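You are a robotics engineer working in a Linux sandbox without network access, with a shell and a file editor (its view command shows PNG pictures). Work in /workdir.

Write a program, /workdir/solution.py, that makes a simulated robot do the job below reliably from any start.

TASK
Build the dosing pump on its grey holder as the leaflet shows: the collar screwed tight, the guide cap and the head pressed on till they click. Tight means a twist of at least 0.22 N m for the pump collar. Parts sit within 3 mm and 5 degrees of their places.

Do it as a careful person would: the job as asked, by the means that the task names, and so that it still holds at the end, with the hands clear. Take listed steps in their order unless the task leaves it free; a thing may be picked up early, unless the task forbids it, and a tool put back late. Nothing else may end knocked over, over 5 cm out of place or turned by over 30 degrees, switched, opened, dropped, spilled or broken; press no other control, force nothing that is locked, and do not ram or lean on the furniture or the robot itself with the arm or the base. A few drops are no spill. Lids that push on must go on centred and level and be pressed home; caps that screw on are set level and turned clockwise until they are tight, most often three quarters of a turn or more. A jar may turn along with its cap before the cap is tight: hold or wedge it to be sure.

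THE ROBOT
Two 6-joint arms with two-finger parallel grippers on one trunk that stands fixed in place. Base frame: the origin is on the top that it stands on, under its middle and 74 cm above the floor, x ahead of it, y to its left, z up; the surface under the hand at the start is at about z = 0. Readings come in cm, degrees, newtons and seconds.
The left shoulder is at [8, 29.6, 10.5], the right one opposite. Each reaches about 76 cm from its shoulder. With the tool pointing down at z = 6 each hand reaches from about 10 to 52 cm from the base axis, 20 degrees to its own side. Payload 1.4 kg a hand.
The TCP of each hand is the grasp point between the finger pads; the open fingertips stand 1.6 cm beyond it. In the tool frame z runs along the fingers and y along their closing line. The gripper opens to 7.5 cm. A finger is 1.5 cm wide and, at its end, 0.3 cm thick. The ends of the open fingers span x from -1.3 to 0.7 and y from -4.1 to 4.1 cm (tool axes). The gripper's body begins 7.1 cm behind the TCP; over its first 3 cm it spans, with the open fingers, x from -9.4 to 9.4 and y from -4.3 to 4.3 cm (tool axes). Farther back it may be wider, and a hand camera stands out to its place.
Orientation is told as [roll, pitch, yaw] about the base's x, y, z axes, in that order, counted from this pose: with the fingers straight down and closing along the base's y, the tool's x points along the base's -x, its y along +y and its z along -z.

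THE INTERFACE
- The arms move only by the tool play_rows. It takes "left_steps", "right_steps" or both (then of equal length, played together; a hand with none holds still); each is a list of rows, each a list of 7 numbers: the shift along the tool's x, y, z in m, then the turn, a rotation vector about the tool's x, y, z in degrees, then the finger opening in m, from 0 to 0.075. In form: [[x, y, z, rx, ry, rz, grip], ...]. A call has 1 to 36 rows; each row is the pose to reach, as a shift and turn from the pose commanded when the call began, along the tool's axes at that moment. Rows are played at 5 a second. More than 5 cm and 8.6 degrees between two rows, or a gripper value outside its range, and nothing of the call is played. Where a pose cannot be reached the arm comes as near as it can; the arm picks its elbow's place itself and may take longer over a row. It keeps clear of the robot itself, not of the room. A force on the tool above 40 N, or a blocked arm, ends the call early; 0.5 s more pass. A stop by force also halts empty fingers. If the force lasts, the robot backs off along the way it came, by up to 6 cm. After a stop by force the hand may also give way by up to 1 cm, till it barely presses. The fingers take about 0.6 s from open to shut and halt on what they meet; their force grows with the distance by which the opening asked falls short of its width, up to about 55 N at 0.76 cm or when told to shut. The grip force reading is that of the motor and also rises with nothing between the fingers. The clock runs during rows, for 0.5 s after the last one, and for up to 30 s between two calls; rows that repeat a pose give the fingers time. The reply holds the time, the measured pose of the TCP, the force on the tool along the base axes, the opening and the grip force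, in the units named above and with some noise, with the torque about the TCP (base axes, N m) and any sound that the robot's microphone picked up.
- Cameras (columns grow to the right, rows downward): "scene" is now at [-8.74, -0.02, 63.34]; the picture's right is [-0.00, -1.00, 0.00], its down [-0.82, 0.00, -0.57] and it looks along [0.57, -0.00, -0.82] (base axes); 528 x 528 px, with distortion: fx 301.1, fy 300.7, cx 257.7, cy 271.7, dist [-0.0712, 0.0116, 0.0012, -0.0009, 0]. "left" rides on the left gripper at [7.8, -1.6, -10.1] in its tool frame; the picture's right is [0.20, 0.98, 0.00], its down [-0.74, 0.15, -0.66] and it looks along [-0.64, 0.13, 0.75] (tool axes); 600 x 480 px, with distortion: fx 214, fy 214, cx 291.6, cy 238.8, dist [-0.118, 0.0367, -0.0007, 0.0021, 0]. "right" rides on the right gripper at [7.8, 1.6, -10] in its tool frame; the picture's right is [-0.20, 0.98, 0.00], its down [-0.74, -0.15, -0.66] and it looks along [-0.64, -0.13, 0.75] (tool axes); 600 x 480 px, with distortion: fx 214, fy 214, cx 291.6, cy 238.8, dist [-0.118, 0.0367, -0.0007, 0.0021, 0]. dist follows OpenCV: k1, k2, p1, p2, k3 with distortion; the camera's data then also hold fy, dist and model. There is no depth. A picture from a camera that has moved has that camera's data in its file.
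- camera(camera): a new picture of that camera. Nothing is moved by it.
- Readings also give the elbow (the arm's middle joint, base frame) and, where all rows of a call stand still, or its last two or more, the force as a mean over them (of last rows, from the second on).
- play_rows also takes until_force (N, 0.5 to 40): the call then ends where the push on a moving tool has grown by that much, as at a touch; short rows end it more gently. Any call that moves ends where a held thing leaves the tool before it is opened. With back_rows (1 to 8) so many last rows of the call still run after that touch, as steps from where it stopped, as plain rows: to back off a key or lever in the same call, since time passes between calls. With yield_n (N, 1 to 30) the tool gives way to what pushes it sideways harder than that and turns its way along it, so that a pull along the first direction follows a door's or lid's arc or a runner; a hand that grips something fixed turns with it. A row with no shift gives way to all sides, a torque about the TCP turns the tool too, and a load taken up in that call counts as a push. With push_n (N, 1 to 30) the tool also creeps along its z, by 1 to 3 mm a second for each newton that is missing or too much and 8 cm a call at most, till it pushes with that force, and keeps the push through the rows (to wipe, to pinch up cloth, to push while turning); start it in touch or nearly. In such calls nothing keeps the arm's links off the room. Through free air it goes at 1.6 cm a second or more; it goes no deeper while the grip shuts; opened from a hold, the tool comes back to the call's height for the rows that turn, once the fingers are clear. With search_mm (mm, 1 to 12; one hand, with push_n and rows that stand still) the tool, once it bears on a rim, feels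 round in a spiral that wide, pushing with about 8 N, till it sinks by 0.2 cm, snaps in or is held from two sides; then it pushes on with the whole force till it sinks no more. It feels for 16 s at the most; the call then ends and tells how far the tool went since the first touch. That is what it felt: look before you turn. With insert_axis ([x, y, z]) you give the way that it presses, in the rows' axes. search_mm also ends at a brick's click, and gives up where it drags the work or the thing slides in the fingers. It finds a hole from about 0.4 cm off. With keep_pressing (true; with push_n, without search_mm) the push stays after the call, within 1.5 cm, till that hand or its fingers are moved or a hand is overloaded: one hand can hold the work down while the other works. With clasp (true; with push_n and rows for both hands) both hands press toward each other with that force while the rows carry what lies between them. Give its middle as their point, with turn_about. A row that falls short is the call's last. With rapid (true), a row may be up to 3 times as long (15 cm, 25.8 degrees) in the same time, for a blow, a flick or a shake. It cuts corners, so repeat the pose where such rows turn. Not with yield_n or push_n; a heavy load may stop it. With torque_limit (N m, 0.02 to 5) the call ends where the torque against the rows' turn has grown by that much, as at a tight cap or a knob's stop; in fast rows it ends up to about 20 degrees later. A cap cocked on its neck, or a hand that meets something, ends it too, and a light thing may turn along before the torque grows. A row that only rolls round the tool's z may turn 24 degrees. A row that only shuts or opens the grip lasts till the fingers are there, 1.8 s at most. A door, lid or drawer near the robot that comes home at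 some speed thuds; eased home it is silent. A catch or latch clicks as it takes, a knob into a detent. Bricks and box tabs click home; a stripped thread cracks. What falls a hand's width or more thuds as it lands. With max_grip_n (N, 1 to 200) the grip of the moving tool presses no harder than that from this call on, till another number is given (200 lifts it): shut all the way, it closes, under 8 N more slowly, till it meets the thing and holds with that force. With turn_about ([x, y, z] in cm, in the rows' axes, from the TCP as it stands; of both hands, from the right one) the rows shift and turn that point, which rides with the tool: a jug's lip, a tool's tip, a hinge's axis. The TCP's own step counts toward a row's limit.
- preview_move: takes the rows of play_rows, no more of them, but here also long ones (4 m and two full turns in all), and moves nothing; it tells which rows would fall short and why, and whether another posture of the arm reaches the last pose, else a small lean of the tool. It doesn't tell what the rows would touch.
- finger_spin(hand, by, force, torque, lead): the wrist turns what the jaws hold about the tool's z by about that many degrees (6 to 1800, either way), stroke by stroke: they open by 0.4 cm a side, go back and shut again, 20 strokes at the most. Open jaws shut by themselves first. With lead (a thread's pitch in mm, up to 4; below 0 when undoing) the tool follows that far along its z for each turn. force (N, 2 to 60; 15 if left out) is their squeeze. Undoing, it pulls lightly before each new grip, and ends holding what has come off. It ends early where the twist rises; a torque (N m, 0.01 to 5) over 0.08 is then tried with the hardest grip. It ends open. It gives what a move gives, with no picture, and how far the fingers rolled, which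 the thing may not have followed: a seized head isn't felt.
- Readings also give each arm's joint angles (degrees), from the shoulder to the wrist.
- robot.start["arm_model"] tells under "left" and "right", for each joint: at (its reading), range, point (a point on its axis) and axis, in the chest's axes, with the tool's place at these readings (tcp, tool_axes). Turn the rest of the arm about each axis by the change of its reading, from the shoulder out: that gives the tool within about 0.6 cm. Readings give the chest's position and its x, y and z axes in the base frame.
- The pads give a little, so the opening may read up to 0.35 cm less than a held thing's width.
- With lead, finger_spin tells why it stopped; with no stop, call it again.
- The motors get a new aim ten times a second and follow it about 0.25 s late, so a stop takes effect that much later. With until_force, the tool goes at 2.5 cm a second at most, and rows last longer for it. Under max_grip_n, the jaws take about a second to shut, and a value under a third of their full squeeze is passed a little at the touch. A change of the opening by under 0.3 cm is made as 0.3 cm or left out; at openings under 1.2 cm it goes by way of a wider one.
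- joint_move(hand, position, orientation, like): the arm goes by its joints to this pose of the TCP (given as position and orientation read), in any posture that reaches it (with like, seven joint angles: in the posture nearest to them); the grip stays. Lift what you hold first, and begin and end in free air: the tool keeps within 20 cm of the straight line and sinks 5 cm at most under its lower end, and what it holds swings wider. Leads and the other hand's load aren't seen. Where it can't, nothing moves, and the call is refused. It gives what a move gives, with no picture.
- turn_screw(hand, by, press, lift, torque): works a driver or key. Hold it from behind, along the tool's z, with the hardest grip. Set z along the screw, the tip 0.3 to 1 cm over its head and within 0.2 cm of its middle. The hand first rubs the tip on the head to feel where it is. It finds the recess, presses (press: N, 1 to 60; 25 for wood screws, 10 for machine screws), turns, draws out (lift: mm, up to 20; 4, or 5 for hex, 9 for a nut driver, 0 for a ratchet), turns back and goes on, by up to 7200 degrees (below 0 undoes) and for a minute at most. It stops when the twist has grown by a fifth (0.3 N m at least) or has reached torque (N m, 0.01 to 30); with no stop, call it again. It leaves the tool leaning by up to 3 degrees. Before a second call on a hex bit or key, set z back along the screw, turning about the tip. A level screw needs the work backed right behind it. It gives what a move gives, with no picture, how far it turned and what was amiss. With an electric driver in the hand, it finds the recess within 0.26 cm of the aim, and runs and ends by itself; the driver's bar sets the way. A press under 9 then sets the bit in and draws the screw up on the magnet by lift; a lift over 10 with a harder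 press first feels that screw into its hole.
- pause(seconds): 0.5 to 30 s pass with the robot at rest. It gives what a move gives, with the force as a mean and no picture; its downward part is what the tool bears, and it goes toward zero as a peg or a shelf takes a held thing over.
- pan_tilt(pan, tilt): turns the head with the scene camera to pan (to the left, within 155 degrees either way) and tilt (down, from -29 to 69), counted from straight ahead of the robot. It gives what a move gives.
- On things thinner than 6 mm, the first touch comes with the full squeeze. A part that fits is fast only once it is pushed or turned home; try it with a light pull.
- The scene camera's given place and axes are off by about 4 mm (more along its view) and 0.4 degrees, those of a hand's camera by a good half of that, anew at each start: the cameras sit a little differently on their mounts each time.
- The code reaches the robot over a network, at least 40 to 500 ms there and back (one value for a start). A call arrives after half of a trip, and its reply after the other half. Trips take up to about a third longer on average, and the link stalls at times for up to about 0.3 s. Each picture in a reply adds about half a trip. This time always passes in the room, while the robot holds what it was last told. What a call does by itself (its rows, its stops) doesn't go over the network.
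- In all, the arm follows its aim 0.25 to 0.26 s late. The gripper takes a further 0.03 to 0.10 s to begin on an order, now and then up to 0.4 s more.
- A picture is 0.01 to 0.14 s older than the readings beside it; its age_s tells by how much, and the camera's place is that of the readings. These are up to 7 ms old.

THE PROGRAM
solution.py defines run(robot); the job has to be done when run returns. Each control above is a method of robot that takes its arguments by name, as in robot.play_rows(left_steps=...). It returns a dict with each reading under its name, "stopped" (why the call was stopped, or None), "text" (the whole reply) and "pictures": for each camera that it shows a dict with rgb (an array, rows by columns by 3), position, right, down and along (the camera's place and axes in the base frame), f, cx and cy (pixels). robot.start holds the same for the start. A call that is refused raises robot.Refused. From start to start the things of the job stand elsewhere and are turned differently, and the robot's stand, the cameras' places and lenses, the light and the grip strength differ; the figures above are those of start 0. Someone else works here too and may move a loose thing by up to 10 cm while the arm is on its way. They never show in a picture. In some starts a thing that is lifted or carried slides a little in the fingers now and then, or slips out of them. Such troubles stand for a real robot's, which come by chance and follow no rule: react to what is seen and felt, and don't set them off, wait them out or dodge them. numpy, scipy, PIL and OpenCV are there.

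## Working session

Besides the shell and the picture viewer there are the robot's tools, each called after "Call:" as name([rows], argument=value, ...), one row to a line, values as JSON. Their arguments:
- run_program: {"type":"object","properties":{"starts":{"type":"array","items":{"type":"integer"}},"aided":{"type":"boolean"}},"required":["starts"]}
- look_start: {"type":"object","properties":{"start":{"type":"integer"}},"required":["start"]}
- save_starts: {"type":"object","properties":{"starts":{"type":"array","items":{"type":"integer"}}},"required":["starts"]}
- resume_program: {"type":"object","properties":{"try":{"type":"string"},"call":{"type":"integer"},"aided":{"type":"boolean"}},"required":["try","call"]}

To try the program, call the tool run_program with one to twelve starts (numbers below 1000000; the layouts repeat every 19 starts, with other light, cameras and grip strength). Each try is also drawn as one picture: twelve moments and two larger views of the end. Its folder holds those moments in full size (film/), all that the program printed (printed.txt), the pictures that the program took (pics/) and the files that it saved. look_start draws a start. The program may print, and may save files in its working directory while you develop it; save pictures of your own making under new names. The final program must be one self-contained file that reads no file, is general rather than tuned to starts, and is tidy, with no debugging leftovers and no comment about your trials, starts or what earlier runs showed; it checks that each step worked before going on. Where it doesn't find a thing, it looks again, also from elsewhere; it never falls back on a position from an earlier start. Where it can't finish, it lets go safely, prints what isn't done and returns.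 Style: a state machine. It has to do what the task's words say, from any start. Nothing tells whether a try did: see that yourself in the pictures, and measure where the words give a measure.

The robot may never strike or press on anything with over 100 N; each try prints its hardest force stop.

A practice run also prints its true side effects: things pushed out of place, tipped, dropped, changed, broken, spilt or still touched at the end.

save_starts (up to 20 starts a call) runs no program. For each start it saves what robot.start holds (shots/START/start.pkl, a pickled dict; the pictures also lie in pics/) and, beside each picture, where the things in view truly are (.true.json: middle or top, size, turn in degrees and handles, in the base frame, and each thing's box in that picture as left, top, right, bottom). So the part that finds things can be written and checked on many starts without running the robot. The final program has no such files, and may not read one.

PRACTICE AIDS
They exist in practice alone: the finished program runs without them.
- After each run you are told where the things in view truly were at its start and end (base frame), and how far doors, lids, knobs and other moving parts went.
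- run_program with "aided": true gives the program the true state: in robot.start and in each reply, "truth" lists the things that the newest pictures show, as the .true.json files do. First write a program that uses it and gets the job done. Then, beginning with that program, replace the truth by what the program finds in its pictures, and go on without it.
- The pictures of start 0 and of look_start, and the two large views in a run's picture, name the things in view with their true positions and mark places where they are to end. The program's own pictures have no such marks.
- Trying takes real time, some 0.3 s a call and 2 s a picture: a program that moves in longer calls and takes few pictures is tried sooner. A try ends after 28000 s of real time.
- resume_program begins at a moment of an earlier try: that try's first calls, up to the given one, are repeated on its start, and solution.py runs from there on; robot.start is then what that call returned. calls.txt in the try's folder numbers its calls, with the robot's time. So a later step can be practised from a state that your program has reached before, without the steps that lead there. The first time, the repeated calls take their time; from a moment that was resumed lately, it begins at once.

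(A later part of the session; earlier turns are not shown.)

View /workdir/runs/043_start203/film.png

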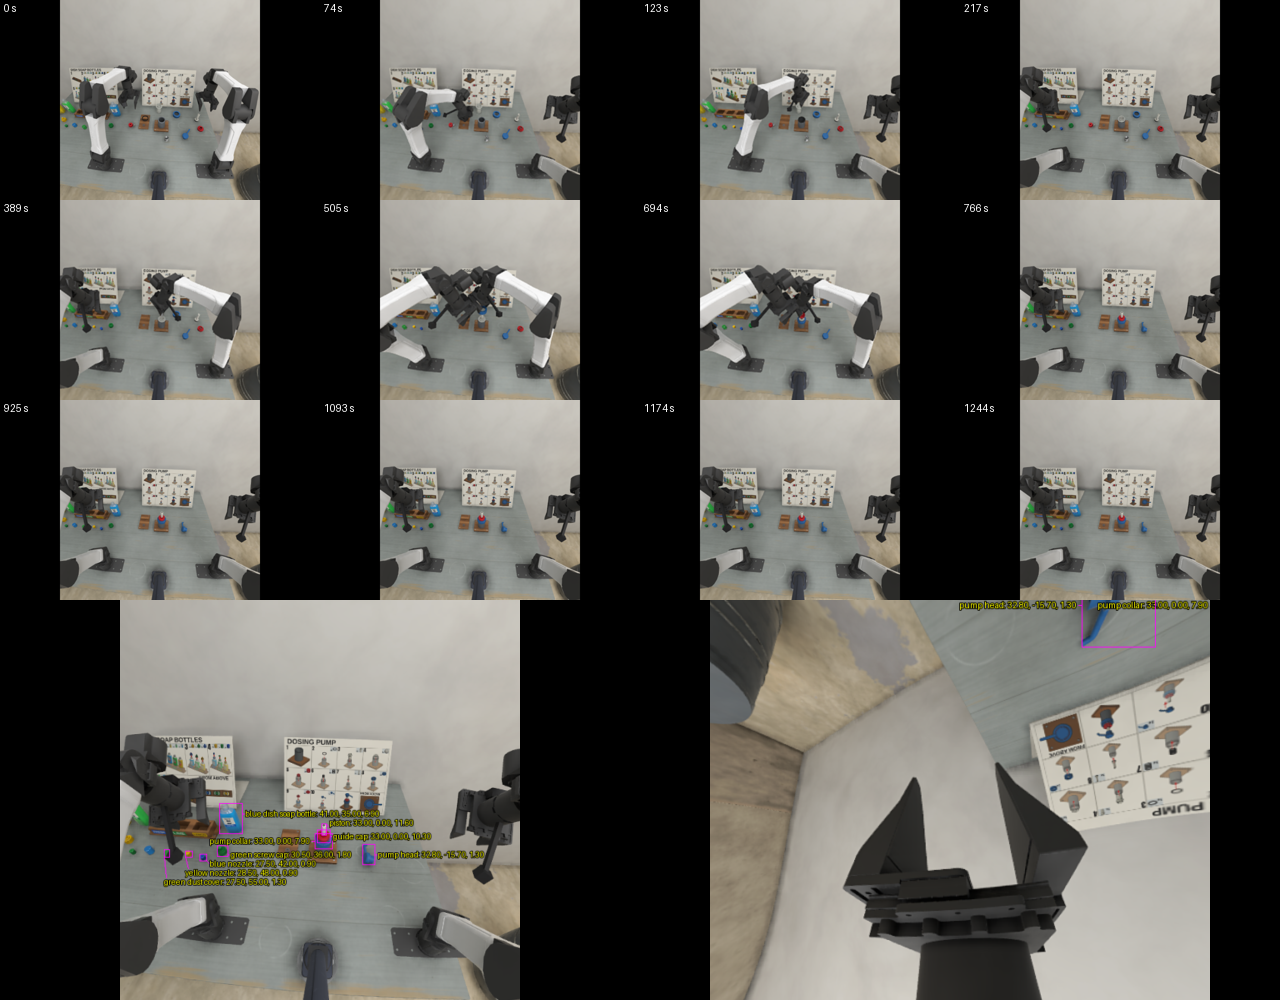

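```bash
cd /workdir && ls runs/043_start203 runs/043_start203/film | head -40; cat src/h_job.py
```

```text
runs/043_start203:
calls.txt
film
film.png
pics
printed.txt
solution.py

runs/043_start203/film:
00_0s.png
01_74s.png
02_123s.png
03_217s.png
04_389s.png
05_505s.png
06_694s.png
07_766s.png
08_925s.png
09_1093s.png
10_1174s.png
11_1244s.png


# ---------------------------------------------------------------- the job

class Job:
    """The state machine. Each state is a method that returns the next one."""

    def __init__(self, robot):
        self.link = Link(robot)
        self.arms = [Arm(self.link, hand) for hand in ("left", "right")]
        self.bench = Bench()
        self.todo = list(STEPS)
        self.calibrated = False
        self.refuted = []      # parts and places at which a closer look did not find them
        self.free_twists = []  # the twists read while the collar still ran freely
        self.cocked = False    # whether the collar has to be turned back first
        self.begin_step()

    def begin_step(self):
        self.grasp = self.held = self.in_hand = None
        self.failed = []       # grasps that came to nothing
        self.setbacks = self.probe = 0
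        self.brought = False   # whether the part may have been left on the pump
        self.dropped = False   # whether it may have fallen over

    @property
    def step(self):
        return self.todo[0]

    @property
    def arm(self):
        return self.grasp.arm

    @property
    def watcher(self):
        return next(arm for arm in self.arms if arm is not self.arm)

    @property
    def gripping(self):
        return self.arm.holds(self.step.width)

    @property
    def spout_yaw(self):
        return self.bench.holder.pose.yaw + SPOUT_YAW

    def on_axis(self, height):
        return np.r_[self.bench.holder.pose.p[:2], height]

    # -- moves that several states use

    def travel(self, arm, goal):
        points = hand_points(max(arm.opening, arm.grip))
        if self.held and arm is self.arm:
            points = np.vstack([points, self.in_hand.to_world(surface_points(self.held.solids))])
        other = next(a for a in self.arms if a is not arm)
        if np.linalg.norm(goal.p - arm.pose.p) > 8:
            arm.drift = np.zeros(6)
        reply = arm.move(route(arm, goal, points, self.bench.obstacles() + [OtherArm(other, other.q)]))
        if reply["stopped"]:
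            raise Setback(f"the {arm.hand} arm was stopped: {reply['stopped']}")

    def park(self, arm, outwards=15.0):
        goal = parked(arm, outwards)
        if np.linalg.norm(arm.pose.p - goal.p) > 3:
            self.travel(arm, goal)

    def park_both(self):
        for arm in sorted(self.arms, key=lambda arm: -np.linalg.norm(arm.pose.p - arm.chain.points[0])):
            self.park(arm)

    def make_way(self, goal):
        """Park the idle arm where it leaves the working one room at a pose."""
        idle, q = self.watcher, self.arm.joints_for(goal)
        points = np.vstack([goal.to_world(OPEN_HAND), link_points(self.arm, q)])
        self.park(idle, max((15.0, 45.0, 75.0), key=lambda outwards: min(
            9.0, clearance(points, [OtherArm(idle, idle.joints_for(parked(idle, outwards)))]))))

    def facing_holder(self, arm, back, height, lean, aside=0.0):
        spot = self.on_axis(height) + about_z(arm.heading_to(self.bench.holder.pose.p)) @ [-back, aside, 0]
        return Pose(spot, leaning(arm.heading_to(spot), lean))

    def watch(self):
        """Bring the idle hand's camera as near to the pump as the working hand leaves room for."""
        watcher, worker = self.watcher, OtherArm(self.arm, self.arm.q)
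        for lean, back in itertools.product((18, 24, 30), range(15, 21)):
            goal = self.facing_holder(watcher, back, max(self.step.over + 7, 17), lean)
            if clearance(goal.to_world(OPEN_HAND), [worker]) > 1.8 + 0.3 * self.setbacks and watcher.reaches(goal, 0):
                break
        watcher.grip = Arm.WIDEST
        if np.linalg.norm(watcher.pose.p - goal.p) > 1.5:
            self.travel(watcher, goal)

    def release(self):
        """Open the hand and lift it clear of the part."""
        self.held = None
        self.arm.set_grip(self.step.width + 1.3 if self.bench.on_pump(self.arm.pose.p) else self.grasp.opening)
        self.arm.rise(height_of(self.step.part) - self.step.tip + 2.5)

    def clear_hand(self):
        """Release, if the hand is shut or down among the parts."""
        spot = self.arm.pose.p
        if self.arm.grip == 0 or spot[2] < self.step.tip + 3 + self.step.rest * self.bench.on_pump(spot):
            with contextlib.suppress(Setback):  # a hand that is high up already may get no higher
                self.release()

    def withdraw(self, grasp):
        """Open a hand and draw it back from a part that the other one holds."""
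        grasp.arm.set_grip(grasp.opening)
        grasp.arm.slide(grasp.arm.pose * Pose(-5 * UP))
        self.park(grasp.arm)

    def sight_holder(self, arm, span):
        view = arm.look()
        bodies = self.bench.fixed + [view.fingers]
        shift = Outline(view, bodies).best_shift(view, span)
        shifts = {(view, body): shift for body in self.bench.fixed}
        support = fit([view], bodies, [Prior(view, view.pose, 1.5, 3.0)], (8, 6, 4, 3, 2, 2), shifts)
        return view, support[view, self.bench.holder][0]

    def measure_held(self, settled=True):
        """Where the held part is, from both hands' pictures. A settled one keeps its place unless it has slid."""
        if not self.gripping:
            raise Setback("it has slipped out")
        views = [self.arm.look(), self.watcher.look()]
        fingers = [view.fingers for view in views]
        priors = [Prior(view, view.pose, 0.3, 0.5) for view in views]
        fit(views, self.bench.fixed + fingers, priors, (5, 3, 2))
        camera, poses, tries = self.arm.mount.inverse(), [view.pose for view in views], []
        bodies = self.bench.fixed + [self.held] + fingers
        guesses = [(0.15, (2, 2), 0, 0.06) if settled else (0.4, (3, 2, 2), 0, 0.06),
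                   (1.0, (6, 4, 3, 2, 2), 0, 0.0), (2.5, (4, 3, 2, 2), 18, -0.05)]
        for slack, spans, reach, bonus in [(0.01, (2,), 0, 0)] if self.held.name == "ball" else guesses:
            if reach and max(tries)[0] > 0.68:
                break
            for view, pose in zip(views, poses):
                view.pose = pose
            self.held.pose = views[0].pose * camera * self.in_hand
            shifts = {(view, self.held): Outline(view, bodies).of(bodies.index(self.held)).best_shift(view, reach)
                      for view in views if reach}
            grip = Prior(self.held, camera * self.in_hand, slack * np.array([0.25, 0.1, 0.4]),
                         slack * np.array([1.0, 4.0, 4.0]), camera.R, views[0], self.in_hand.to_local(PINCH))
            support = fit(views, bodies, priors + [grip], spans, shifts)
            share, count = np.transpose([support[view, self.held] for view in views])
            merit = np.mean((share * count + 2.5) / (count + 8)) + bonus
            tries.append((merit, slack, self.held.pose, [view.pose for view in views]))
        _, _, self.held.pose, poses = max(tries)
        for arm, view, pose in zip((self.arm, self.watcher), views, poses):
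            view.pose = pose
            arm.trust(view)
        self.in_hand = self.arm.pose.inverse() * self.held.pose

    def over_pump(self, arm, in_hand, foot):
        """The tool's pose that stands a held part upright over the pump with its foot at a point."""
        part = stood(in_hand, foot, arm.heading_to(self.on_axis(0)))
        if self.step.part == "head":
            part = Pose(foot, about_z(self.spout_yaw))
        return part * in_hand.inverse()

    def tool_for(self, foot):
        return self.over_pump(self.arm, self.in_hand, foot)

    def fits_on(self, arm, in_hand, margin):
        """Whether an arm can put a part on the pump as it holds it."""
        poses = (self.over_pump(arm, in_hand, self.on_axis(z)) for z in (self.step.over + 2.5, self.step.seat))
        return all(arm.joints_for(pose, margin=margin) is not None for pose in poses)

    def direct_grasp(self, body):
        """The best grasp with which a part goes straight onto the pump, or a fallen one to the other hand."""
        options = grasps(self.arms, self.step, body, self.bench.obstacles(body), self.failed)
        return next((grasp for grasp in options if self.step.tilt
                     or self.fits_on(grasp.arm, carried(body, grasp.pose(self.step, body.pose)), 6.0)), None)

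    def landing_for(self, arm, in_hand):
        """The pose in which to put a held part down so that a direct grasp takes it; None if there is none."""
        name, plans = self.step.part, []
        spots, free = self.bench.places(9.0, [body for body in self.bench.loose.values() if body.name != name])
        spots = spots[free & (spots[..., 2] == 0)]
        spot = spots[np.linalg.norm(spots - arm.chain.points[0] * [1, 0.65, 0] - [24, 0, 0], axis=1).argmin()]
        for swing in range(-90, 91, 30):
            landed = Body(name, stood(in_hand, spot, arm.heading_to(spot) + swing))
            second = arm.reaches(landed.pose * in_hand.inverse(), LOOK_HEIGHT) and self.direct_grasp(landed)
            if second:
                plans.append((abs(second.heading - second.arm.heading_to(spot)) + 0.7 * abs(swing), landed.pose))
        return min(plans, key=lambda plan: plan[0])[1] if plans else None

    def relay_grasp(self, body):
        """A grasp with which a part can be put down where a direct grasp takes it."""
        options = grasps(self.arms, self.step, body, self.bench.obstacles(body), self.failed)
        for grasp in itertools.islice(options, 0, 40, 8):
            if self.landing_for(grasp.arm, carried(body, grasp.pose(self.step, body.pose))):
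                return grasp
        raise self.refute(body.name, body.pose, "no grasp reaches it")

    def refute(self, name, pose, reason):
        """Forget a sighting, and keep the next searches off its place."""
        self.refuted.append((name, pose.p))
        del self.bench.loose[name]
        return Setback(reason)

    def foreground(self, view):
        """What a view shows besides the robot and the things that are fixed."""
        clouds, boards = [MAST_CLOUD], []
        for arm in self.arms:
            clouds += view.fingers.clouds if view.camera == arm.hand else arm_clouds(arm)
        for body in self.bench.fixed:
            for solid, cloud in zip(body.solids, body.clouds):
                (boards if solid.paint == "wood" else clouds).append(cloud)
        return Foreground(view, clouds, boards, self.bench.leaflet.clouds if self.bench.leaflet else [])

    def scan(self, grounds):
        """Place the loose parts by the scene's view, which comes first, and by all views where that leaves doubt."""
        bench, seen = self.bench, []

        def search(name):
            spots, free = bench.places(radius_of(name), seen)
            for part, spot in self.refuted:
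                free &= (part != name) | (np.linalg.norm((spots - spot)[..., :2], axis=-1) > 1.5)
            if self.dropped and name == self.step.part and len(grounds) > 1:
                return max((locate(grounds, name, spots, free, tilt) for tilt in (0, FALLEN[name].tilt)),
                           key=lambda sighting: sighting.score)
            sighting = Sighting(0.0, None) if name == "barrel" else locate(grounds[:1], name, spots, free)
            return locate(grounds, name, spots, free) if sighting.score < SURE and len(grounds) > 1 else sighting

        bench.strangers = []
        for names in (COLOURED, PLAIN):
            sightings = {step.part: search(step.part) for step in self.todo if step.part in names}
            while sightings:
                best = max(sightings, key=lambda name: sightings[name].score)
                score, body = sightings.pop(best)
                elusive = best == "barrel" or self.dropped and best == self.step.part
                if score < (SURE if len(grounds) == 1 else FAINT if elusive else LIKELY):
                    continue
                bench.loose[body.name] = body
                seen.append(body)
                for ground in grounds:
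                    ground.close(body)
                for name, (_, rival) in sightings.items():
                    if rival and np.linalg.norm(rival.pose.p - body.pose.p) < 7:
                        sightings[name] = search(name)
            if names is COLOURED:
                strangers = [ground.close_strangers() for ground in grounds][0]
                bench.strangers = [Post(centre, top, radius) for centre, radius, top in strangers]

    # -- the machine

    def run(self):
        state = self.start
        while state:
            state = self.advance(state)

    def advance(self, state):
        if self.setbacks > PATIENCE:
            return self.give_up()
        try:
            return state()
        except TROUBLE as setback:
            self.note(setback)
            return self.recover if self.todo else self.give_up

    def note(self, setback):
        print(f"{self.step.part if self.todo else 'end'}: {setback}")
        self.setbacks += 1

    # -- states

    def start(self):
        for arm in self.arms:
            arm.anchor()
            self.park(arm, outwards=0.0)
            self.park(arm)
        return self.survey

    def survey(self):
        if self.setbacks:
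            pan, tilt = GLANCES[self.setbacks % len(GLANCES)]
            self.link.call("pan_tilt", pan=pan, tilt=tilt)
        bench, view = self.bench, self.link.view("scene")
        bench.holder = bench.tray = None
        bench.leaflet = find_leaflet(view)
        ground, bodies = self.foreground(view), []
        for name in ("holder", "tray"):
            score, body = locate([ground], name, SPOTS, True)
            if score < 0.6:
                raise Setback(f"the {name} is not to be seen")
            ground.close(body)
            bodies.append(body)
        fit([view], bodies, [Prior(body, body.pose, (1, 1, 0.01), (0.01, 0.01, 3)) for body in bodies], (4, 3, 2, 2))
        bench.holder, bench.tray = bodies
        self.scan([self.foreground(view)])
        return self.calibrate

    def calibrate(self):
        grounds = [self.foreground(self.link.view("scene"))]
        for arm in self.arms:
            arm.find_mount()
            views = []
            for place in ((14, 20, 22), (5, 18, 16, 8), (3, 13, 10), (5, 18, 22, -8)):
                self.travel(arm, self.facing_holder(arm, *place))
                view, share = self.sight_holder(arm, 12 if views else 44)
                if share > 0.45:
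                    views.append(view)
                    grounds.append(self.foreground(view))
                    arm.calibrate(views, self.on_axis(3.0))
            self.park(arm)
            if len(views) < 3:
                raise Setback(f"the {arm.hand} camera does not find the holder")
        self.scan(grounds)
        self.calibrated = True
< truncated lines 330-443 >
..., body.pose, 1.0, (4, 4, 4 if step.part == "head" else 0.1), body.pose.R)
        self.travel(taker, body.pose * grasp.pose(step, Pose(UP * LOOK_HEIGHT)))
        for gap in (2.0, 0.7, 0.0):
            if self.sight_part(taker, belief, views, 24, behind) < 0.3:
                self.withdraw(grasp)
                raise Setback("the other hand does not find it")
            if step.part == "barrel" and not gap:
                taker.set_grip(BESIDE_FLANGE)
                gap = -0.35  # till the fingertips bear on the flange
            taker.slide(body.pose * grasp.pose(step, Pose(UP * gap)), 0.8)
        in_hand = carried(body, taker.pose)
        in_hand.p[1] -= in_hand.to_world(UP * step.tip)[1]
        taker.set_grip(0, step.squeeze)
        if not taker.holds(step.width):
            self.withdraw(grasp)
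            raise Setback("the other hand has not got it")
        giving = self.grasp
        self.todo[0], self.grasp, self.in_hand, self.dropped = step, grasp, in_hand, False
        self.withdraw(giving)
        return self.carry

    def put_down(self):
        landing = self.held.pose if self.step.tilt else self.landing_for(self.arm, self.in_hand)
        if landing is None:
            raise Setback("there is no room to put it down")
        goal = landing * self.in_hand.inverse()
        self.make_way(goal)
        self.travel(self.arm, goal.shifted(UP * LOOK_HEIGHT))
        self.arm.slide(goal.shifted(-0.15 * UP), 0.5)
        self.held.pose, self.bench.loose[self.held.name] = landing, self.held
        self.release()
        return self.find

    def carry(self):
        if not self.gripping:
            raise Setback("it has slipped out")
        if self.step.tilt:
            return self.hand_over
        if not self.fits_on(self.arm, self.in_hand, 2.5):
            return self.put_down
        self.brought = True
        self.travel(self.arm, self.tool_for(self.on_axis(self.step.over + 2.5)))
        self.watch()
        return self.align

    def align(self):
        arm, step = self.arm, self.step
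        self.link.clicked = False
        self.measure_held(settled=False)
        mouth = (self.sight_stem() if step.part in PRESSED else self.on_axis(0)) + PROBES[self.probe]
        for height in sorted({step.over + 1.3, min(step.over, step.entry + 2) + 1.3, step.entry + 0.45})[::-1]:
            arm.slide(self.tool_for(np.r_[mouth[:2], height]), 0.5)
            self.measure_held()
        for _ in range(4):
            if self.held.pose.tilt > 3.5:
                arm.slide(self.tool_for(np.r_[mouth[:2], step.entry + 0.45]), 0.5)
            elif np.linalg.norm((self.held.pose.p - mouth)[:2]) > 0.06:
                arm.trim(self.in_hand.p, mouth)
            else:
                break
            self.measure_held()
        if np.linalg.norm((self.held.pose.p - mouth)[:2]) > 0.3:
            raise Setback("it does not come over the middle")
        return self.insert

    def sight_stem(self):
        """Where the top of the piston's stem is, which has some play."""
        piston = next(body for body in self.bench.built if body.name == "piston")
        piston.pose = Pose(self.on_axis(7.85))
        views = [arm.look() for arm in self.arms]
        bodies = self.bench.fixed + ([self.held] if self.held else []) + [view.fingers for view in views]
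        shifts = {}
        for view in views:
            outline = Outline(view, bodies, 1.5).of(bodies.index(piston))
            outline.keep(outline.points[:, 2] > 15)
            if len(outline.uv) > 4:
                shifts[view, piston] = outline.best_shift(view, 10)
        fit(views, bodies, [Prior(piston, piston.pose, (0.03, 0.03, 0.25), (3, 3, 1), pivot=UP)], (2, 2), shifts)
        return piston.pose.to_world(UP * STEM)

    def insert(self):
        arm, step = self.arm, self.step
        arm.nudge(self.in_hand.p, self.on_axis(max(step.entry - 0.5, step.seat)), [2], [1])
        self.measure_held()
        for height in sorted({max(step.entry - 2.0, step.seat), step.seat})[::-1]:
            for slack in (0.15, 0.45):
                if self.held.pose.p[2] > height + slack:
                    arm.slide(self.tool_for(self.on_axis(height)), 0.4)
                    self.measure_held()
            if self.held.pose.p[2] > height + 0.65 and not (step.part in PRESSED and height == step.seat):
                raise Setback("it does not go down")
        return self.press if step.part in PRESSED else self.let_go

    def press(self):
        arm = self.arm
        arm.set_grip(0, 200)
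        for force in range(4, 37, 3):
            if not self.link.clicked:
                goal = self.tool_for(self.on_axis((arm.pose * self.in_hand).p[2]))
                arm.follow(arm.line(goal, 1.0)[-1:], hold=3, load=-UP * force)
        if not self.link.clicked:
            raise Setback("it does not click")
        for _ in range(3):
            arm.slide(self.tool_for(self.on_axis(self.step.rest)), 0.5)
            self.measure_held()
            if self.askew(self.held) < 2.0:
                break
        return self.let_go

    def let_go(self):
        if self.step.part == "gasket":
            # The rubber may cling to a fingertip. A pinch lower down frees it and lines it up with the holder's wall.
            self.held = None
            self.arm.set_grip(self.step.width + 1.3)
            grasp = self.grasp._replace(heading=bearing(-self.arm.pose.R[:, 0]))
            self.arm.slide(grasp.pose(self.step, Pose(self.on_axis(RIM - 0.6))), 0.5)
            self.arm.set_grip(0, 8)
        self.release()
        return self.check

    def sight_barrel(self):
        """Look down into the barrel and tell what lies uppermost in it."""
        axis, arms = self.on_axis(0), (self.arm, self.watcher)
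        for arm in arms:
            arm.drift = np.zeros(6)
        for arm, lean, swing in itertools.product(arms, (10, 13, 16, 20), (0, 30, -30, 60, -60)):
            heading = arm.heading_to(axis) + swing
            eye = axis + about_z(heading) @ [-0.9 - 0.11 * lean, 0, 17.5]
            goal = Pose(eye, leaning(heading, lean)) * Pose(-arm.mount.p)
            if arm.reaches(goal, 0) and clearance(goal.to_world(OPEN_HAND), self.bench.obstacles()) > 1.5:
                self.park(arms[arm is self.arm])
                self.travel(arm, goal)
                return uppermost(self.sight_holder(arm, 10)[0], axis)
        raise Setback("no camera gets over the barrel")

    def peek(self):
        seen = self.sight_barrel()
        if seen == "blocked":
            self.note("it is caught on the barrel's rim")
            return self.centre
        if seen != self.step.part:
            self.note("it is not in the barrel")
            return self.find
        return self.done

    def centre(self):
        """Bring the fingers together at the pump's top, from two sides.

        That lines the gasket up with the holder, and lets what is caught on the barrel's rim fall in.
        """
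        arm, step = self.arm, self.step
        tips, gap = (RIM - 0.6, 0.0) if step.part == "gasket" else (MOUTH + 0.35, step.width + 0.15)
        top = Pose(self.on_axis(tips - step.tip))
        self.park(self.watcher)
        for swing in (-45, 45):
            goal = Grasp(arm, arm.heading_to(top.p) + swing, SCREW_LEAN, Arm.WIDEST).pose(step, top)
            arm.grip = Arm.WIDEST
            self.travel(arm, goal.shifted(4 * UP))
            arm.trust(self.sight_holder(arm, 6)[0])
            arm.slide(goal, 0.8)
            arm.settle(goal)
            arm.trim(np.zeros(3), goal.p)
            arm.set_grip(gap, 5)
            arm.set_grip(Arm.WIDEST)
            arm.rise(4.0)
        return self.check

    def sight_on_pump(self, heights):
        """The part as it best fits both hands' pictures, from some heights, with the share of its outline found."""
        views = [self.arm.look(), self.watcher.look()]
        name, tries = self.step.part, []
        others = [body for body in self.bench.fixed if body.name != name] + [view.fingers for view in views]
        fit(views, others, [Prior(view, view.pose, 0.3, 0.5) for view in views], (5, 3, 2))
        views[1].hide(views[0].fingers)
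        for height in heights:
            body = Body(name, Pose(self.on_axis(height), about_z(self.spout_yaw)))
            play = Prior(body, body.pose, *PLAY.get(name, (0.3, (4, 4, 0.1))))
            outlines = [Outline(view, [body] + others, 2.0).of(0) for view in views]
            shifts = {(view, body): outline.best_shift(view, 6) for view, outline in zip(views, outlines)}
            support = fit(views, others + [body], [play], (4, 3, 2, 2), shifts)
            found, count = np.transpose([support[view, body] for view in views])
            tries.append(Sighting(found @ count / max(count.sum(), 8), body))
            if tries[-1].score > FOUND.get(name, 0.55) + 0.1:
                break
        return max(tries, key=lambda sighting: sighting.score)

    def askew(self, body):
        return abs(wrap(body.pose.yaw - self.spout_yaw)) if body.name == "head" else 0.0

    def sits(self, body, height):
        miss = body.pose.p - self.on_axis(height)
        near = np.linalg.norm(miss[:2]) < 0.28 and abs(miss[2]) < (0.55 if body.name == "piston" else 0.35)
        return near and max(body.pose.tilt, self.askew(body)) < 4.5

    def check(self):
        """Find the part on the pump: in its place, or stuck on the way there."""
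        step = self.step
        if not step.rest:
            return self.peek
        if not self.bench.on_pump(self.arm.pose.p):
            goal = self.facing_holder(self.arm, 1, max(step.rest + height_of(step.part), step.over) + 3.5, 24)
            self.make_way(goal)
            self.travel(self.arm, goal)
        self.watch()
        share, body = self.sight_on_pump(np.arange(step.rest, step.over + 0.5, 0.8))
        if share < FOUND.get(step.part, 0.55):
            self.note("it is not on the pump")
            return self.find
        if not self.sits(body, step.rest) or step.part in PRESSED and not self.link.clicked:
            self.note("it does not sit right")
            if step.part == "gasket":
                return self.centre
            self.bench.loose[step.part] = body
            return self.approach
        self.bench.loose.pop(step.part, None)
        self.bench.built.append(body)
        return self.screw if step.part == "collar" else self.done

    def done(self):
        self.todo.pop(0)
        self.begin_step()
        return self.find if self.todo else self.finish

    def collar_pose(self, swing, sunk=0.0):
        heading = self.arm.heading_to(self.on_axis(0)) + swing
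        foot = Pose(self.on_axis(self.bench.built[-1].pose.p[2] - sunk))
        return self.grasp._replace(heading=heading, lean=SCREW_LEAN).pose(self.step, foot)

    @property
    def swing(self):
        return wrap(bearing(-self.arm.pose.R[:, 0]) - self.arm.heading_to(self.on_axis(0)))

    def stroke(self, end, pace, lead=0.0, **options):
        """Turn the hand about the pump's axis, sinking by lead for each turn."""
        arm, start, path = self.arm, self.swing, [self.arm.q]
        for swing in np.linspace(start, end, int(abs(end - start) / pace) + 2)[1:]:
            path.append(arm.joints_for(self.collar_pose(swing, lead * (start - swing) / 360), path[-1], margin=0))
            if path[-1] is None:
                raise Setback("the wrist does not get round the collar")
        return arm.follow(path[1:], **options)

    @property
    def twist(self):
        return self.arm.read("ft_torque")[2]

    def take_collar(self, swing):
        """Open the hand, turn it back and grip the collar anew, lightly enough to spare the thread."""
        arm, collar = self.arm, self.bench.built[-1]
        arm.set_grip(7.2)
        arm.slide(self.collar_pose(self.swing))
        self.stroke(swing, 7.0)
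        view = arm.look()
        priors = [Prior(view, view.pose, 0.3, 0.5), Prior(collar, collar.pose, (0.1, 0.1, 0.5), (2, 2, 1))]
        fit([view], self.bench.fixed + [view.fingers], priors, (5, 3, 2, 2))
        arm.trust(view)
        arm.slide(self.collar_pose(swing), 0.5)
        arm.set_grip(0, 14)

    def screw(self):
        self.park(self.watcher)
        if len(self.free_twists) > 9:
            raise Setback("it does not get tight")
        if self.cocked:
            self.take_collar(-STROKE)
            self.stroke(STROKE, 5.5, THREAD_PITCH)
            self.cocked = False
        self.take_collar(STROKE)
        if self.stroke(-STROKE, 5.5, THREAD_PITCH, torque_limit=0.3)["stopped"]:
            return self.tighten
        self.free_twists.append(self.twist)
        return self.screw

    def tighten(self):
        """Turn on in small steps till the twist, less the wrist's own friction, is well past what is asked."""
        wanted = TIGHT + 0.13 + np.median(self.free_twists or [0.1])
        self.take_collar(30.0)
        aim = self.swing
        for squeeze in (14, 19, 24):
            self.arm.set_grip(0, squeeze)
            for _ in range(8):
                aim -= 1.3
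                self.stroke(aim, 5.0, hold=3)
                if self.twist > wanted:
                    self.arm.move([self.arm.q])
                    self.release()
                    return self.check_collar
        self.free_twists.append(min(self.twist, 0.15))
        return self.screw

    def check_collar(self):
        self.watch()
        share, body = self.sight_on_pump((TIGHT_HEIGHT, self.step.rest))
        self.cocked = share < 0.55 or not self.sits(body, TIGHT_HEIGHT)
        if self.cocked:
            raise Setback("it is tight but not down")
        self.bench.built[-1] = body
        return self.done

    def finish(self):
        self.park_both()

    def recover(self):
        if not self.calibrated:
            return self.start
        if self.bench.built and self.bench.built[-1].name == self.step.part == "collar":
            return self.screw
        if self.held and self.gripping:
            self.arm.rise(np.clip(self.step.over + 2.5 - (self.arm.pose * self.in_hand).p[2], 0, 3))
            self.probe = (self.probe + 1) % len(PROBES)
            if self.probe:
                return self.carry
            self.failed.append(self.grasp)
            return self.put_down
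        if self.grasp:
            self.dropped |= bool(self.held) and self.step.part in FALLEN
            self.failed.append(self.grasp)
            self.clear_hand()
        return self.check if self.brought else self.find

    def give_up(self):
        print("Not done:", ", ".join(step.part for step in self.todo) or "parking the arms")
        with contextlib.suppress(*TROUBLE):
            if self.held and self.gripping:
                self.put_down()
        with contextlib.suppress(*TROUBLE):
            if self.grasp:
                self.clear_hand()
        with contextlib.suppress(*TROUBLE):
            self.finish()


def run(robot):
    Job(robot).run()
```

```bash
cd /workdir && sed -n 328,446p src/h_job.py
```

```text
        self.scan(grounds)
        if self.step.part not in self.bench.loose:
            self.refuted.clear()
            self.dropped = self.step.part in FALLEN
            raise Setback("it is nowhere to be seen")
        return self.inspect if self.dropped else self.approach

    def inspect(self):
        """See from nearby which way up a dropped part has come to rest."""
        body = self.bench.loose[self.step.part]
        middle = body.pose.to_world(UP * height_of(body.name) / 2)
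        arm = min(self.arms, key=lambda arm: abs(np.linalg.norm(middle - arm.chain.points[0]) - 30))
        self.travel(arm, arm.pose_at(raised(arm, Pose(middle, leaning(arm.heading_to(middle), 20)), 11.5)))
        view = arm.look()
        view.hide(view.fingers)
        share, seen = best_stance(view, body, (0, FALLEN[body.name].tilt))
        if share < 0.45:
            raise self.refute(body.name, Pose(middle), "it is not where it was seen")
        self.bench.loose[body.name] = seen
        return self.approach

    def approach(self):
        body = self.bench.loose[self.step.part]
        self.todo[0] = (FALLEN if body.pose.tilt > 60 else UPRIGHT)[body.name]
        self.grasp = self.direct_grasp(body) or self.relay_grasp(body)
        goal = self.grasp.pose(self.step, body.pose).shifted(UP * LOOK_HEIGHT)
        self.make_way(goal)
        self.arm.grip = self.grasp.opening
        self.travel(self.arm, goal)
        return self.pick

    def sight_part(self, arm, belief, views, span, behind=()):
        """Fit a part and its neighbours to one more picture. Returns the share of its outline found."""
        body, view = belief.item, arm.look()
        view.hide(view.fingers)
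        view.guess = view.pose
        views.append(view)
        near = [other for other in self.bench.loose.values()
                if other is not body and np.linalg.norm(other.pose.p - body.pose.p) < 6]
        priors = [belief, Prior(views[0], views[0].guess, (0.3, 0.3, 0.2), 0.4)] + [standing(other) for other in near]
        for a, b in zip(views, views[1:]):
            move = (arm.pose_at(a.joints) * arm.mount).inverse() * arm.pose_at(b.joints) * arm.mount
            priors.append(Prior(b, move, 0.05, 0.15, parent=a))
        group, shifts = [body, *near, *behind], None
        if len(views) == 1:
            shift = Outline(view, group).best_shift(view, span)
            shifts = {(view, each): shift for each in group}
        spans = (7, 5, 3, 2, 2) if body.name == "barrel" or self.step.tilt else (4, 3, 2, 2)
        support = fit(views, self.bench.fixed + group, priors, spans, shifts)
        arm.trust(view)
        if body.name == "head" and len(views) == 1:
            aim_spout(body, views)
        if body.solids[0].paint == "steel":
            outline = Outline(view, [body])
            return np.sum(outline.roughening(view, outline.uv[:, None]) > 0.25) / max(len(outline.uv), 8) - 0.4
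        return support[view, body][0]

    def pick(self):
        arm, step, body = self.arm, self.step, self.bench.loose[self.step.part]
        belief = standing(body, askew=self.dropped or self.failed and body.name == "gasket")
        stand, views, stuck = body.pose, [], self.bench.on_pump(body.pose.p)
        for height in (2.0, 0.7, 0.0):
            share = self.sight_part(arm, belief, views, 6 if stuck else 24)
            moved = np.linalg.norm(stand.step_to(body.pose) * [1, 1, 1, 5, 5, 5]) > 1.8
            if share < (0.5 if moved else 0.3):
                raise self.refute(body.name, stand, "it is not where it was seen")
            if moved:
                self.note("it is not quite where it was seen")
                return self.approach
            if step is UPRIGHT["barrel"] and not height:
                arm.set_grip(BESIDE_FLANGE)
            goal = self.grasp.pose(step, body.pose).shifted(UP * height)
            arm.slide(goal, 0.8)
        arm.settle(goal, 0.4 if step.aside else 0.2)
        self.sight_part(arm, belief, views, 4)
        self.in_hand = carried(body, arm.pose)
        self.in_hand.p[1] += self.grasp.aside - self.in_hand.to_world(UP * (step.waist or step.tip))[1]
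        arm.set_grip(0, step.squeeze)
        if not self.gripping:
            raise Setback("the fingers have not got it")
        self.held, self.brought = self.bench.loose.pop(body.name), stuck
        if stuck and body.name in PRESSED and body.pose.p[2] < step.rest + 1:
            return self.press
        arm.rise(step.over + 2 - body.pose.p[2] if stuck else LOOK_HEIGHT)
        return self.carry

    def hand_over(self):
        """Hold a fallen part out to the other hand, which takes it the right way up."""
        giver, taker, step = self.arm, self.watcher, UPRIGHT[self.step.part]
        tool, grasp = meeting(giver, self.in_hand, taker, step)
        taker.set_grip(grasp.opening)
        self.park(taker)
        self.travel(giver, tool)
        body, views, behind = Body(step.part, giver.pose * self.in_hand), [], [giver.look().fingers]
        belief = Prior(body, body.pose, 1.0, (4, 4, 4 if step.part == "head" else 0.1), body.pose.R)
        self.travel(taker, body.pose * grasp.pose(step, Pose(UP * LOOK_HEIGHT)))
        for gap in (2.0, 0.7, 0.0):
            if self.sight_part(taker, belief, views, 24, behind) < 0.3:
                self.withdraw(grasp)
                raise Setback("the other hand does not find it")
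            if step.part == "barrel" and not gap:
                taker.set_grip(BESIDE_FLANGE)
                gap = -0.35  # till the fingertips bear on the flange
            taker.slide(body.pose * grasp.pose(step, Pose(UP * gap)), 0.8)
        in_hand = carried(body, taker.pose)
        in_hand.p[1] -= in_hand.to_world(UP * step.tip)[1]
        taker.set_grip(0, step.squeeze)
        if not taker.holds(step.width):
            self.withdraw(grasp)
            raise Setback("the other hand has not got it")
        giving = self.grasp
        self.todo[0], self.grasp, self.in_hand, self.dropped = step, grasp, in_hand, False
        self.withdraw(giving)
        return self.carry

    def put_down(self):
        landing = self.held.pose if self.step.tilt else self.landing_for(self.arm, self.in_hand)
        if landing is None:
            raise Setback("there is no room to put it down")
```

```bash
cd /workdir && cat src/a_geom.py src/b_parts.py
```

```text
"""Build the dosing pump on its holder with two soft arms, guided by the cameras.

Lengths are in cm and angles in degrees unless a name says otherwise.
"""
import contextlib
import heapq
import itertools
from typing import NamedTuple

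import cv2
import numpy as np
from scipy import ndimage
from scipy.optimize import least_squares
from scipy.spatial import ConvexHull, cKDTree
from scipy.spatial.transform import Rotation

# ---------------------------------------------------------------- geometry

UP = np.array([0.0, 0.0, 1.0])
TOOL_DOWN = np.diag([-1.0, 1.0, -1.0])


def turn(vector):
    """Rotation matrix of a rotation vector in radians."""
    return cv2.Rodrigues(np.asarray(vector, float))[0]


def turn_vector(matrix):
    return Rotation.from_matrix(matrix).as_rotvec()


def about_z(degrees):
    return turn(UP * np.radians(degrees))


def unit(v):
    return v / np.maximum(np.linalg.norm(v, axis=-1, keepdims=True), 1e-12)


def wrap(degrees):
    return (degrees + 180.0) % 360.0 - 180.0


def bearing(v):
    return np.degrees(np.arctan2(v[1], v[0]))


def squared_up(matrix):
    u, _, vt = np.linalg.svd(matrix)
    return u @ vt


def tool_axes(roll, pitch, yaw):
    return Rotation.from_euler("xyz", [roll, pitch, yaw], degrees=True).as_matrix() @ TOOL_DOWN


def leaning(heading, lean):
    """Tool axes with a level closing line and the fingers raised by lean towards heading."""
    return tool_axes(0.0, -lean, heading)


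class Pose:
    def __init__(self, p=(0, 0, 0), R=None):
        self.p = np.array(p, float)
        self.R = np.eye(3) if R is None else np.array(R, float)

    def __mul__(self, other):
        return Pose(self.R @ other.p + self.p, self.R @ other.R)

    def inverse(self):
        return Pose(-self.R.T @ self.p, self.R.T)

    def to_world(self, points):
        return np.asarray(points, float) @ self.R.T + self.p

    def to_local(self, points):
        return (np.asarray(points, float) - self.p) @ self.R

    def shifted(self, shift):
        return Pose(self.p + shift, self.R)

    def stepped(self, step):
        """Shifted by step[:3] and turned about its own origin by step[3:] (world axes, radians)."""
        return Pose(self.p + step[:3], turn(step[3:]) @ self.R)

    def step_to(self, other):
        return np.r_[other.p - self.p, turn_vector(other.R @ self.R.T)]

    @property
    def tilt(self):
        return np.degrees(np.arccos(np.clip(self.R[2, 2], -1, 1)))

    @property
    def yaw(self):
        return bearing(self.R[:, 0])

    @property
    def tipping(self):
        """The shortest turn that takes the vertical onto its z axis."""
        return turn(unit(np.cross(UP, self.R[:, 2])) * np.radians(self.tilt))


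# ---------------------------------------------------------------- solids

ALL_AROUND = unit(np.array([p for p in itertools.product((-1, 0, 1), repeat=3) if any(p)]))


class Lathe:
    """A solid of revolution, given by its outline as (radius, height) pairs."""

    def __init__(self, paint, outline, frame=None):
        self.paint, self.frame = paint, frame or Pose()
        self.a = np.array(outline, float)
        self.b = np.roll(self.a, -1, axis=0)
        rise = self.b[:, 1] - self.a[:, 1]
        self.flat = np.abs(rise) < 1e-9
        self.slope = (self.b[:, 0] - self.a[:, 0]) / np.where(self.flat, 1.0, rise)
        self.base = self.a[:, 0] - self.slope * self.a[:, 1]
        self.real = self.a[:, 0] + self.b[:, 0] > 0
        self.corners = self.edges(np.array([70.0, 50.0, 9.0]), 1.2)[0]

    def cast(self, eye, rays):
        """Distance along each ray to the solid, and the face that it meets."""
        dz = rays[:, 2:3]
        flat_sq = (rays[:, :2] ** 2).sum(1, keepdims=True)
        flat_dot = (rays[:, :2] @ eye[:2])[:, None]
        eye_sq = eye[:2] @ eye[:2]
        lo, hi = np.minimum(self.a, self.b), np.maximum(self.a, self.b)
        with np.errstate(all="ignore"):
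            t = (self.a[:, 1] - eye[2]) / dz
            r = np.sqrt(eye_sq + 2 * t * flat_dot + t * t * flat_sq)
            best = np.where(self.flat & (r >= lo[:, 0]) & (r <= hi[:, 0]) & (t > 0), t, np.inf)
            r_eye = self.base + self.slope * eye[2]
            qa = flat_sq - (self.slope * dz) ** 2
            qb = flat_dot - r_eye * self.slope * dz
            root = np.sqrt(qb * qb - qa * (eye_sq - r_eye ** 2))
            for t in ((-qb - root) / qa, (-qb + root) / qa):
                z = eye[2] + t * dz
                met = self.real & ~self.flat & (z >= lo[:, 1]) & (z <= hi[:, 1]) & (t > 0)
                best = np.where(met, np.minimum(t, best), best)
        return best.min(1), best.argmin(1)

    def edges(self, eye, spacing):
        """Points and tangents of its circles and of its contour as seen from eye."""
        points, tangents = [], []
        for r, z in self.a[self.a[:, 0] > 0]:
            angle = np.linspace(0, 2 * np.pi, max(12, int(2 * np.pi * r / spacing)), endpoint=False)
            c, s = np.cos(angle), np.sin(angle)
            points.append(np.c_[r * c, r * s, 0 * c + z])
            tangents.append(np.c_[-s, c, 0 * c])
        for i in np.flatnonzero(self.real & ~self.flat):
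            cosine = (self.base[i] + self.slope[i] * eye[2]) / max(np.hypot(*eye[:2]), 1e-6)
            count = int(np.linalg.norm(self.b[i] - self.a[i]) / spacing + 0.5)
            if abs(cosine) >= 1 or count == 0:
                continue
            r, z = (self.a[i] + np.outer((np.arange(count) + 0.5) / count, self.b[i] - self.a[i])).T
            for angle in np.arctan2(eye[1], eye[0]) + np.arccos(cosine) * np.array([-1, 1]):
                c, s = np.cos(angle), np.sin(angle)
                points.append(np.c_[r * c, r * s, z])
                tangents.append(np.tile(unit(np.array([self.slope[i] * c, self.slope[i] * s, 1])), (count, 1)))
        return np.vstack(points), np.vstack(tangents)


class Hull:
    """The convex solid around some corners."""

    def __init__(self, paint, corners):
        self.paint, self.frame = paint, Pose()
        self.corners = np.array(corners, float)
        hull = ConvexHull(self.corners)
        self.planes = np.unique(np.round(hull.equations, 9), axis=0)
        self.sides = [(np.intersect1d(hull.simplices[i], hull.simplices[j]), hull.equations[[i, j]])
                      for i, around in enumerate(hull.neighbors) for j in around if i < j]

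    def cast(self, eye, rays):
        facing = rays @ self.planes[:, :3].T
        with np.errstate(all="ignore"):
            t = -(self.planes[:, :3] @ eye + self.planes[:, 3]) / facing
        enter, leave = np.where(facing < 0, t, -np.inf), np.where(facing > 0, t, np.inf).min(1)
        first = enter.max(1)
        return np.where((first < leave) & (first > 0), first, np.inf), enter.argmax(1)

    def edges(self, eye, spacing):
        points, tangents = [np.zeros((0, 3))], [np.zeros((0, 3))]
        for ends, planes in self.sides:
            if np.prod(planes @ np.r_[eye, 1.0]) < 0:
                a, b = self.corners[ends]
                count = int(np.linalg.norm(b - a) / spacing + 0.7)
                points.append(a + np.outer((np.arange(count) + 0.5) / max(count, 1), b - a))
                tangents.append(np.tile(unit(b - a), (count, 1)))
        return np.vstack(points), np.vstack(tangents)


class Ball:
    def __init__(self, paint, radius, height):
        self.paint, self.radius, self.frame = paint, radius, Pose(UP * height)
        self.corners = radius * ALL_AROUND

    def cast(self, eye, rays):
        along = -rays @ eye
        gap = self.radius ** 2 - (eye @ eye - along ** 2)
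        t = along - np.sqrt(np.maximum(gap, 0))
        return np.where((gap > 0) & (t > 0), t, np.inf), np.zeros(len(rays), int)

    def edges(self, eye, spacing):
        """The upper half of its contour: the lower one mirrors the table and cannot be told from it."""
        e = unit(eye)
        u = unit(np.cross(UP, e))
        v = np.cross(e, u)
        share = self.radius / np.linalg.norm(eye)
        angle = np.radians(np.linspace(8, 172, 14))[:, None]
        ring = u * np.cos(angle) + v * np.sin(angle)
        return self.radius * (e * share + ring * np.sqrt(1 - share ** 2)), np.cross(e, ring)


def rod(paint, start, end, radius):
    start, end = np.array(start, float), np.array(end, float)
    length = np.linalg.norm(end - start)
    axes = Rotation.align_vectors([end - start], [UP])[0].as_matrix()
    return Lathe(paint, [(0, 0), (radius, 0), (radius, length), (0, length)], Pose(start, axes))


def block(paint, low, high):
    return Hull(paint, list(itertools.product(*zip(low, high))))


# ---------------------------------------------------------------- the parts

RIM = 7.9
MOUTH = 10.15
STEM = 7.58
BALL_RADIUS = 0.8

SHAPES = {
    "holder": [
        block("wood", (-4.5, -5.0, 0.0), (4.5, 5.0, 1.06)),
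        Lathe("grey", [(1.9, 1.1), (2.48, 1.1), (2.48, RIM - 0.08), (2.4, RIM), (2.0, RIM), (1.9, RIM - 0.12)]),
    ] + [rod("steel", (x, y, 1.1), (x, y, 1.16), 0.36) for x in (-3.5, 3.5) for y in (-4.0, 4.0)],
    "tray": [block("wood", (-6.2, -3.5, 0.0), (6.2, 3.5, 0.62)), rod("steel", (-3.35, 0, 0.62), (-3.35, 0, 0.8), 0.8)]
    + [rod("steel", (x, y, 0.62), (x, y, 0.68), 0.33) for x, y in ((-5.35, 2.65), (5.35, -2.65))],
    "bar": [block("wood", (1.55, -3.0, 0.62), (3.55, 3.0, 1.66))],
    "gasket": [Lathe("black", [(1.86, 0), (2.45, 0), (2.45, 0.38), (1.94, 0.38), (1.86, 0.3)])],
    "barrel": [Lathe("white", [(0, 0), (1.65, 0), (1.8, 0.2), (1.8, 6.52), (2.45, 6.52), (2.45, 6.85), (1.76, 6.85),
                               (1.76, 8.36), (1.63, 8.36), (1.58, 8.2), (1.58, 1.0), (0, 1.0)])],
    "ball": [Ball("steel", 0.76, BALL_RADIUS)],
    "cage": [Lathe("red", [(0.46, 0), (1.4, 0), (1.48, 1.8), (0.46, 1.8)])],
    "spring": [Lathe("steel", [(0, 0), (1.25, 0), (1.25, 2.95), (0, 2.95)])],
    "piston": [
        rod("black", (0, 0, 0.28), (0, 0, 1.0), 1.5),
        rod("white", (0, 0, 0), (0, 0, 0.28), 1.42),
        rod("white", (0, 0, 1.0), (0, 0, 1.28), 1.45),
        rod("pale", (0, 0, 1.28), (0, 0, STEM), 0.65),
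        rod("hand", (0, 0, STEM), (0, 0, STEM + 0.005), 0.43),
    ],
    "collar": [Lathe("blue", [(2.6, 0), (2.84, 0), (2.84, 1.95), (2.72, 2.1), (1.87, 2.1), (1.87, 2.0), (2.6, 2.0)])],
    "cap": [Lathe("red", [(1.8, 0), (2.1, 0), (2.1, 1.06), (2.0, 1.17), (1.09, 1.17), (1.09, 1.98), (0.74, 1.98),
                          (0.74, 1.0), (1.8, 1.0)])],
    "head": [
        Lathe("blue", [(0, 0), (1.34, 0), (1.34, 1.78), (1.98, 1.78), (1.98, 2.57), (1.72, 2.9), (0, 2.9)]),
        rod("blue", (1.8, 0, 2.2), (6.1, 0, 2.2), 0.42),
        rod("blue", (6.05, 0, 2.25), (6.6, 0, 1.25), 0.38),
    ],
}

# Cuts across a finger, in the tool frame: z, x of its far edge, x of its near edge, thickness.
FINGER = [(1.68, -0.25, 0.45, 0.16), (1.28, -0.6, 0.67, 0.26), (-1.12, -2.37, 0.68, 0.68), (-4.52, -5.1, 0.69, 2.1),
          (-6.22, -5.1, 0.68, 2.3)]


GRIPPER = block("hand", (-9.4, -4.3, -10.0), (0.7, 4.3, -6.0))


def finger_solids(opening):
    solids = []
    for side, cuts in itertools.product((-1, 1), (FINGER[:3], FINGER[2:])):
        solids.append(Hull("hand", [(x, side * (opening / 2 + y), z) for z, far, near, thickness in cuts
                                    for x in (far, near) for y in (0, thickness)]))
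    return solids
```

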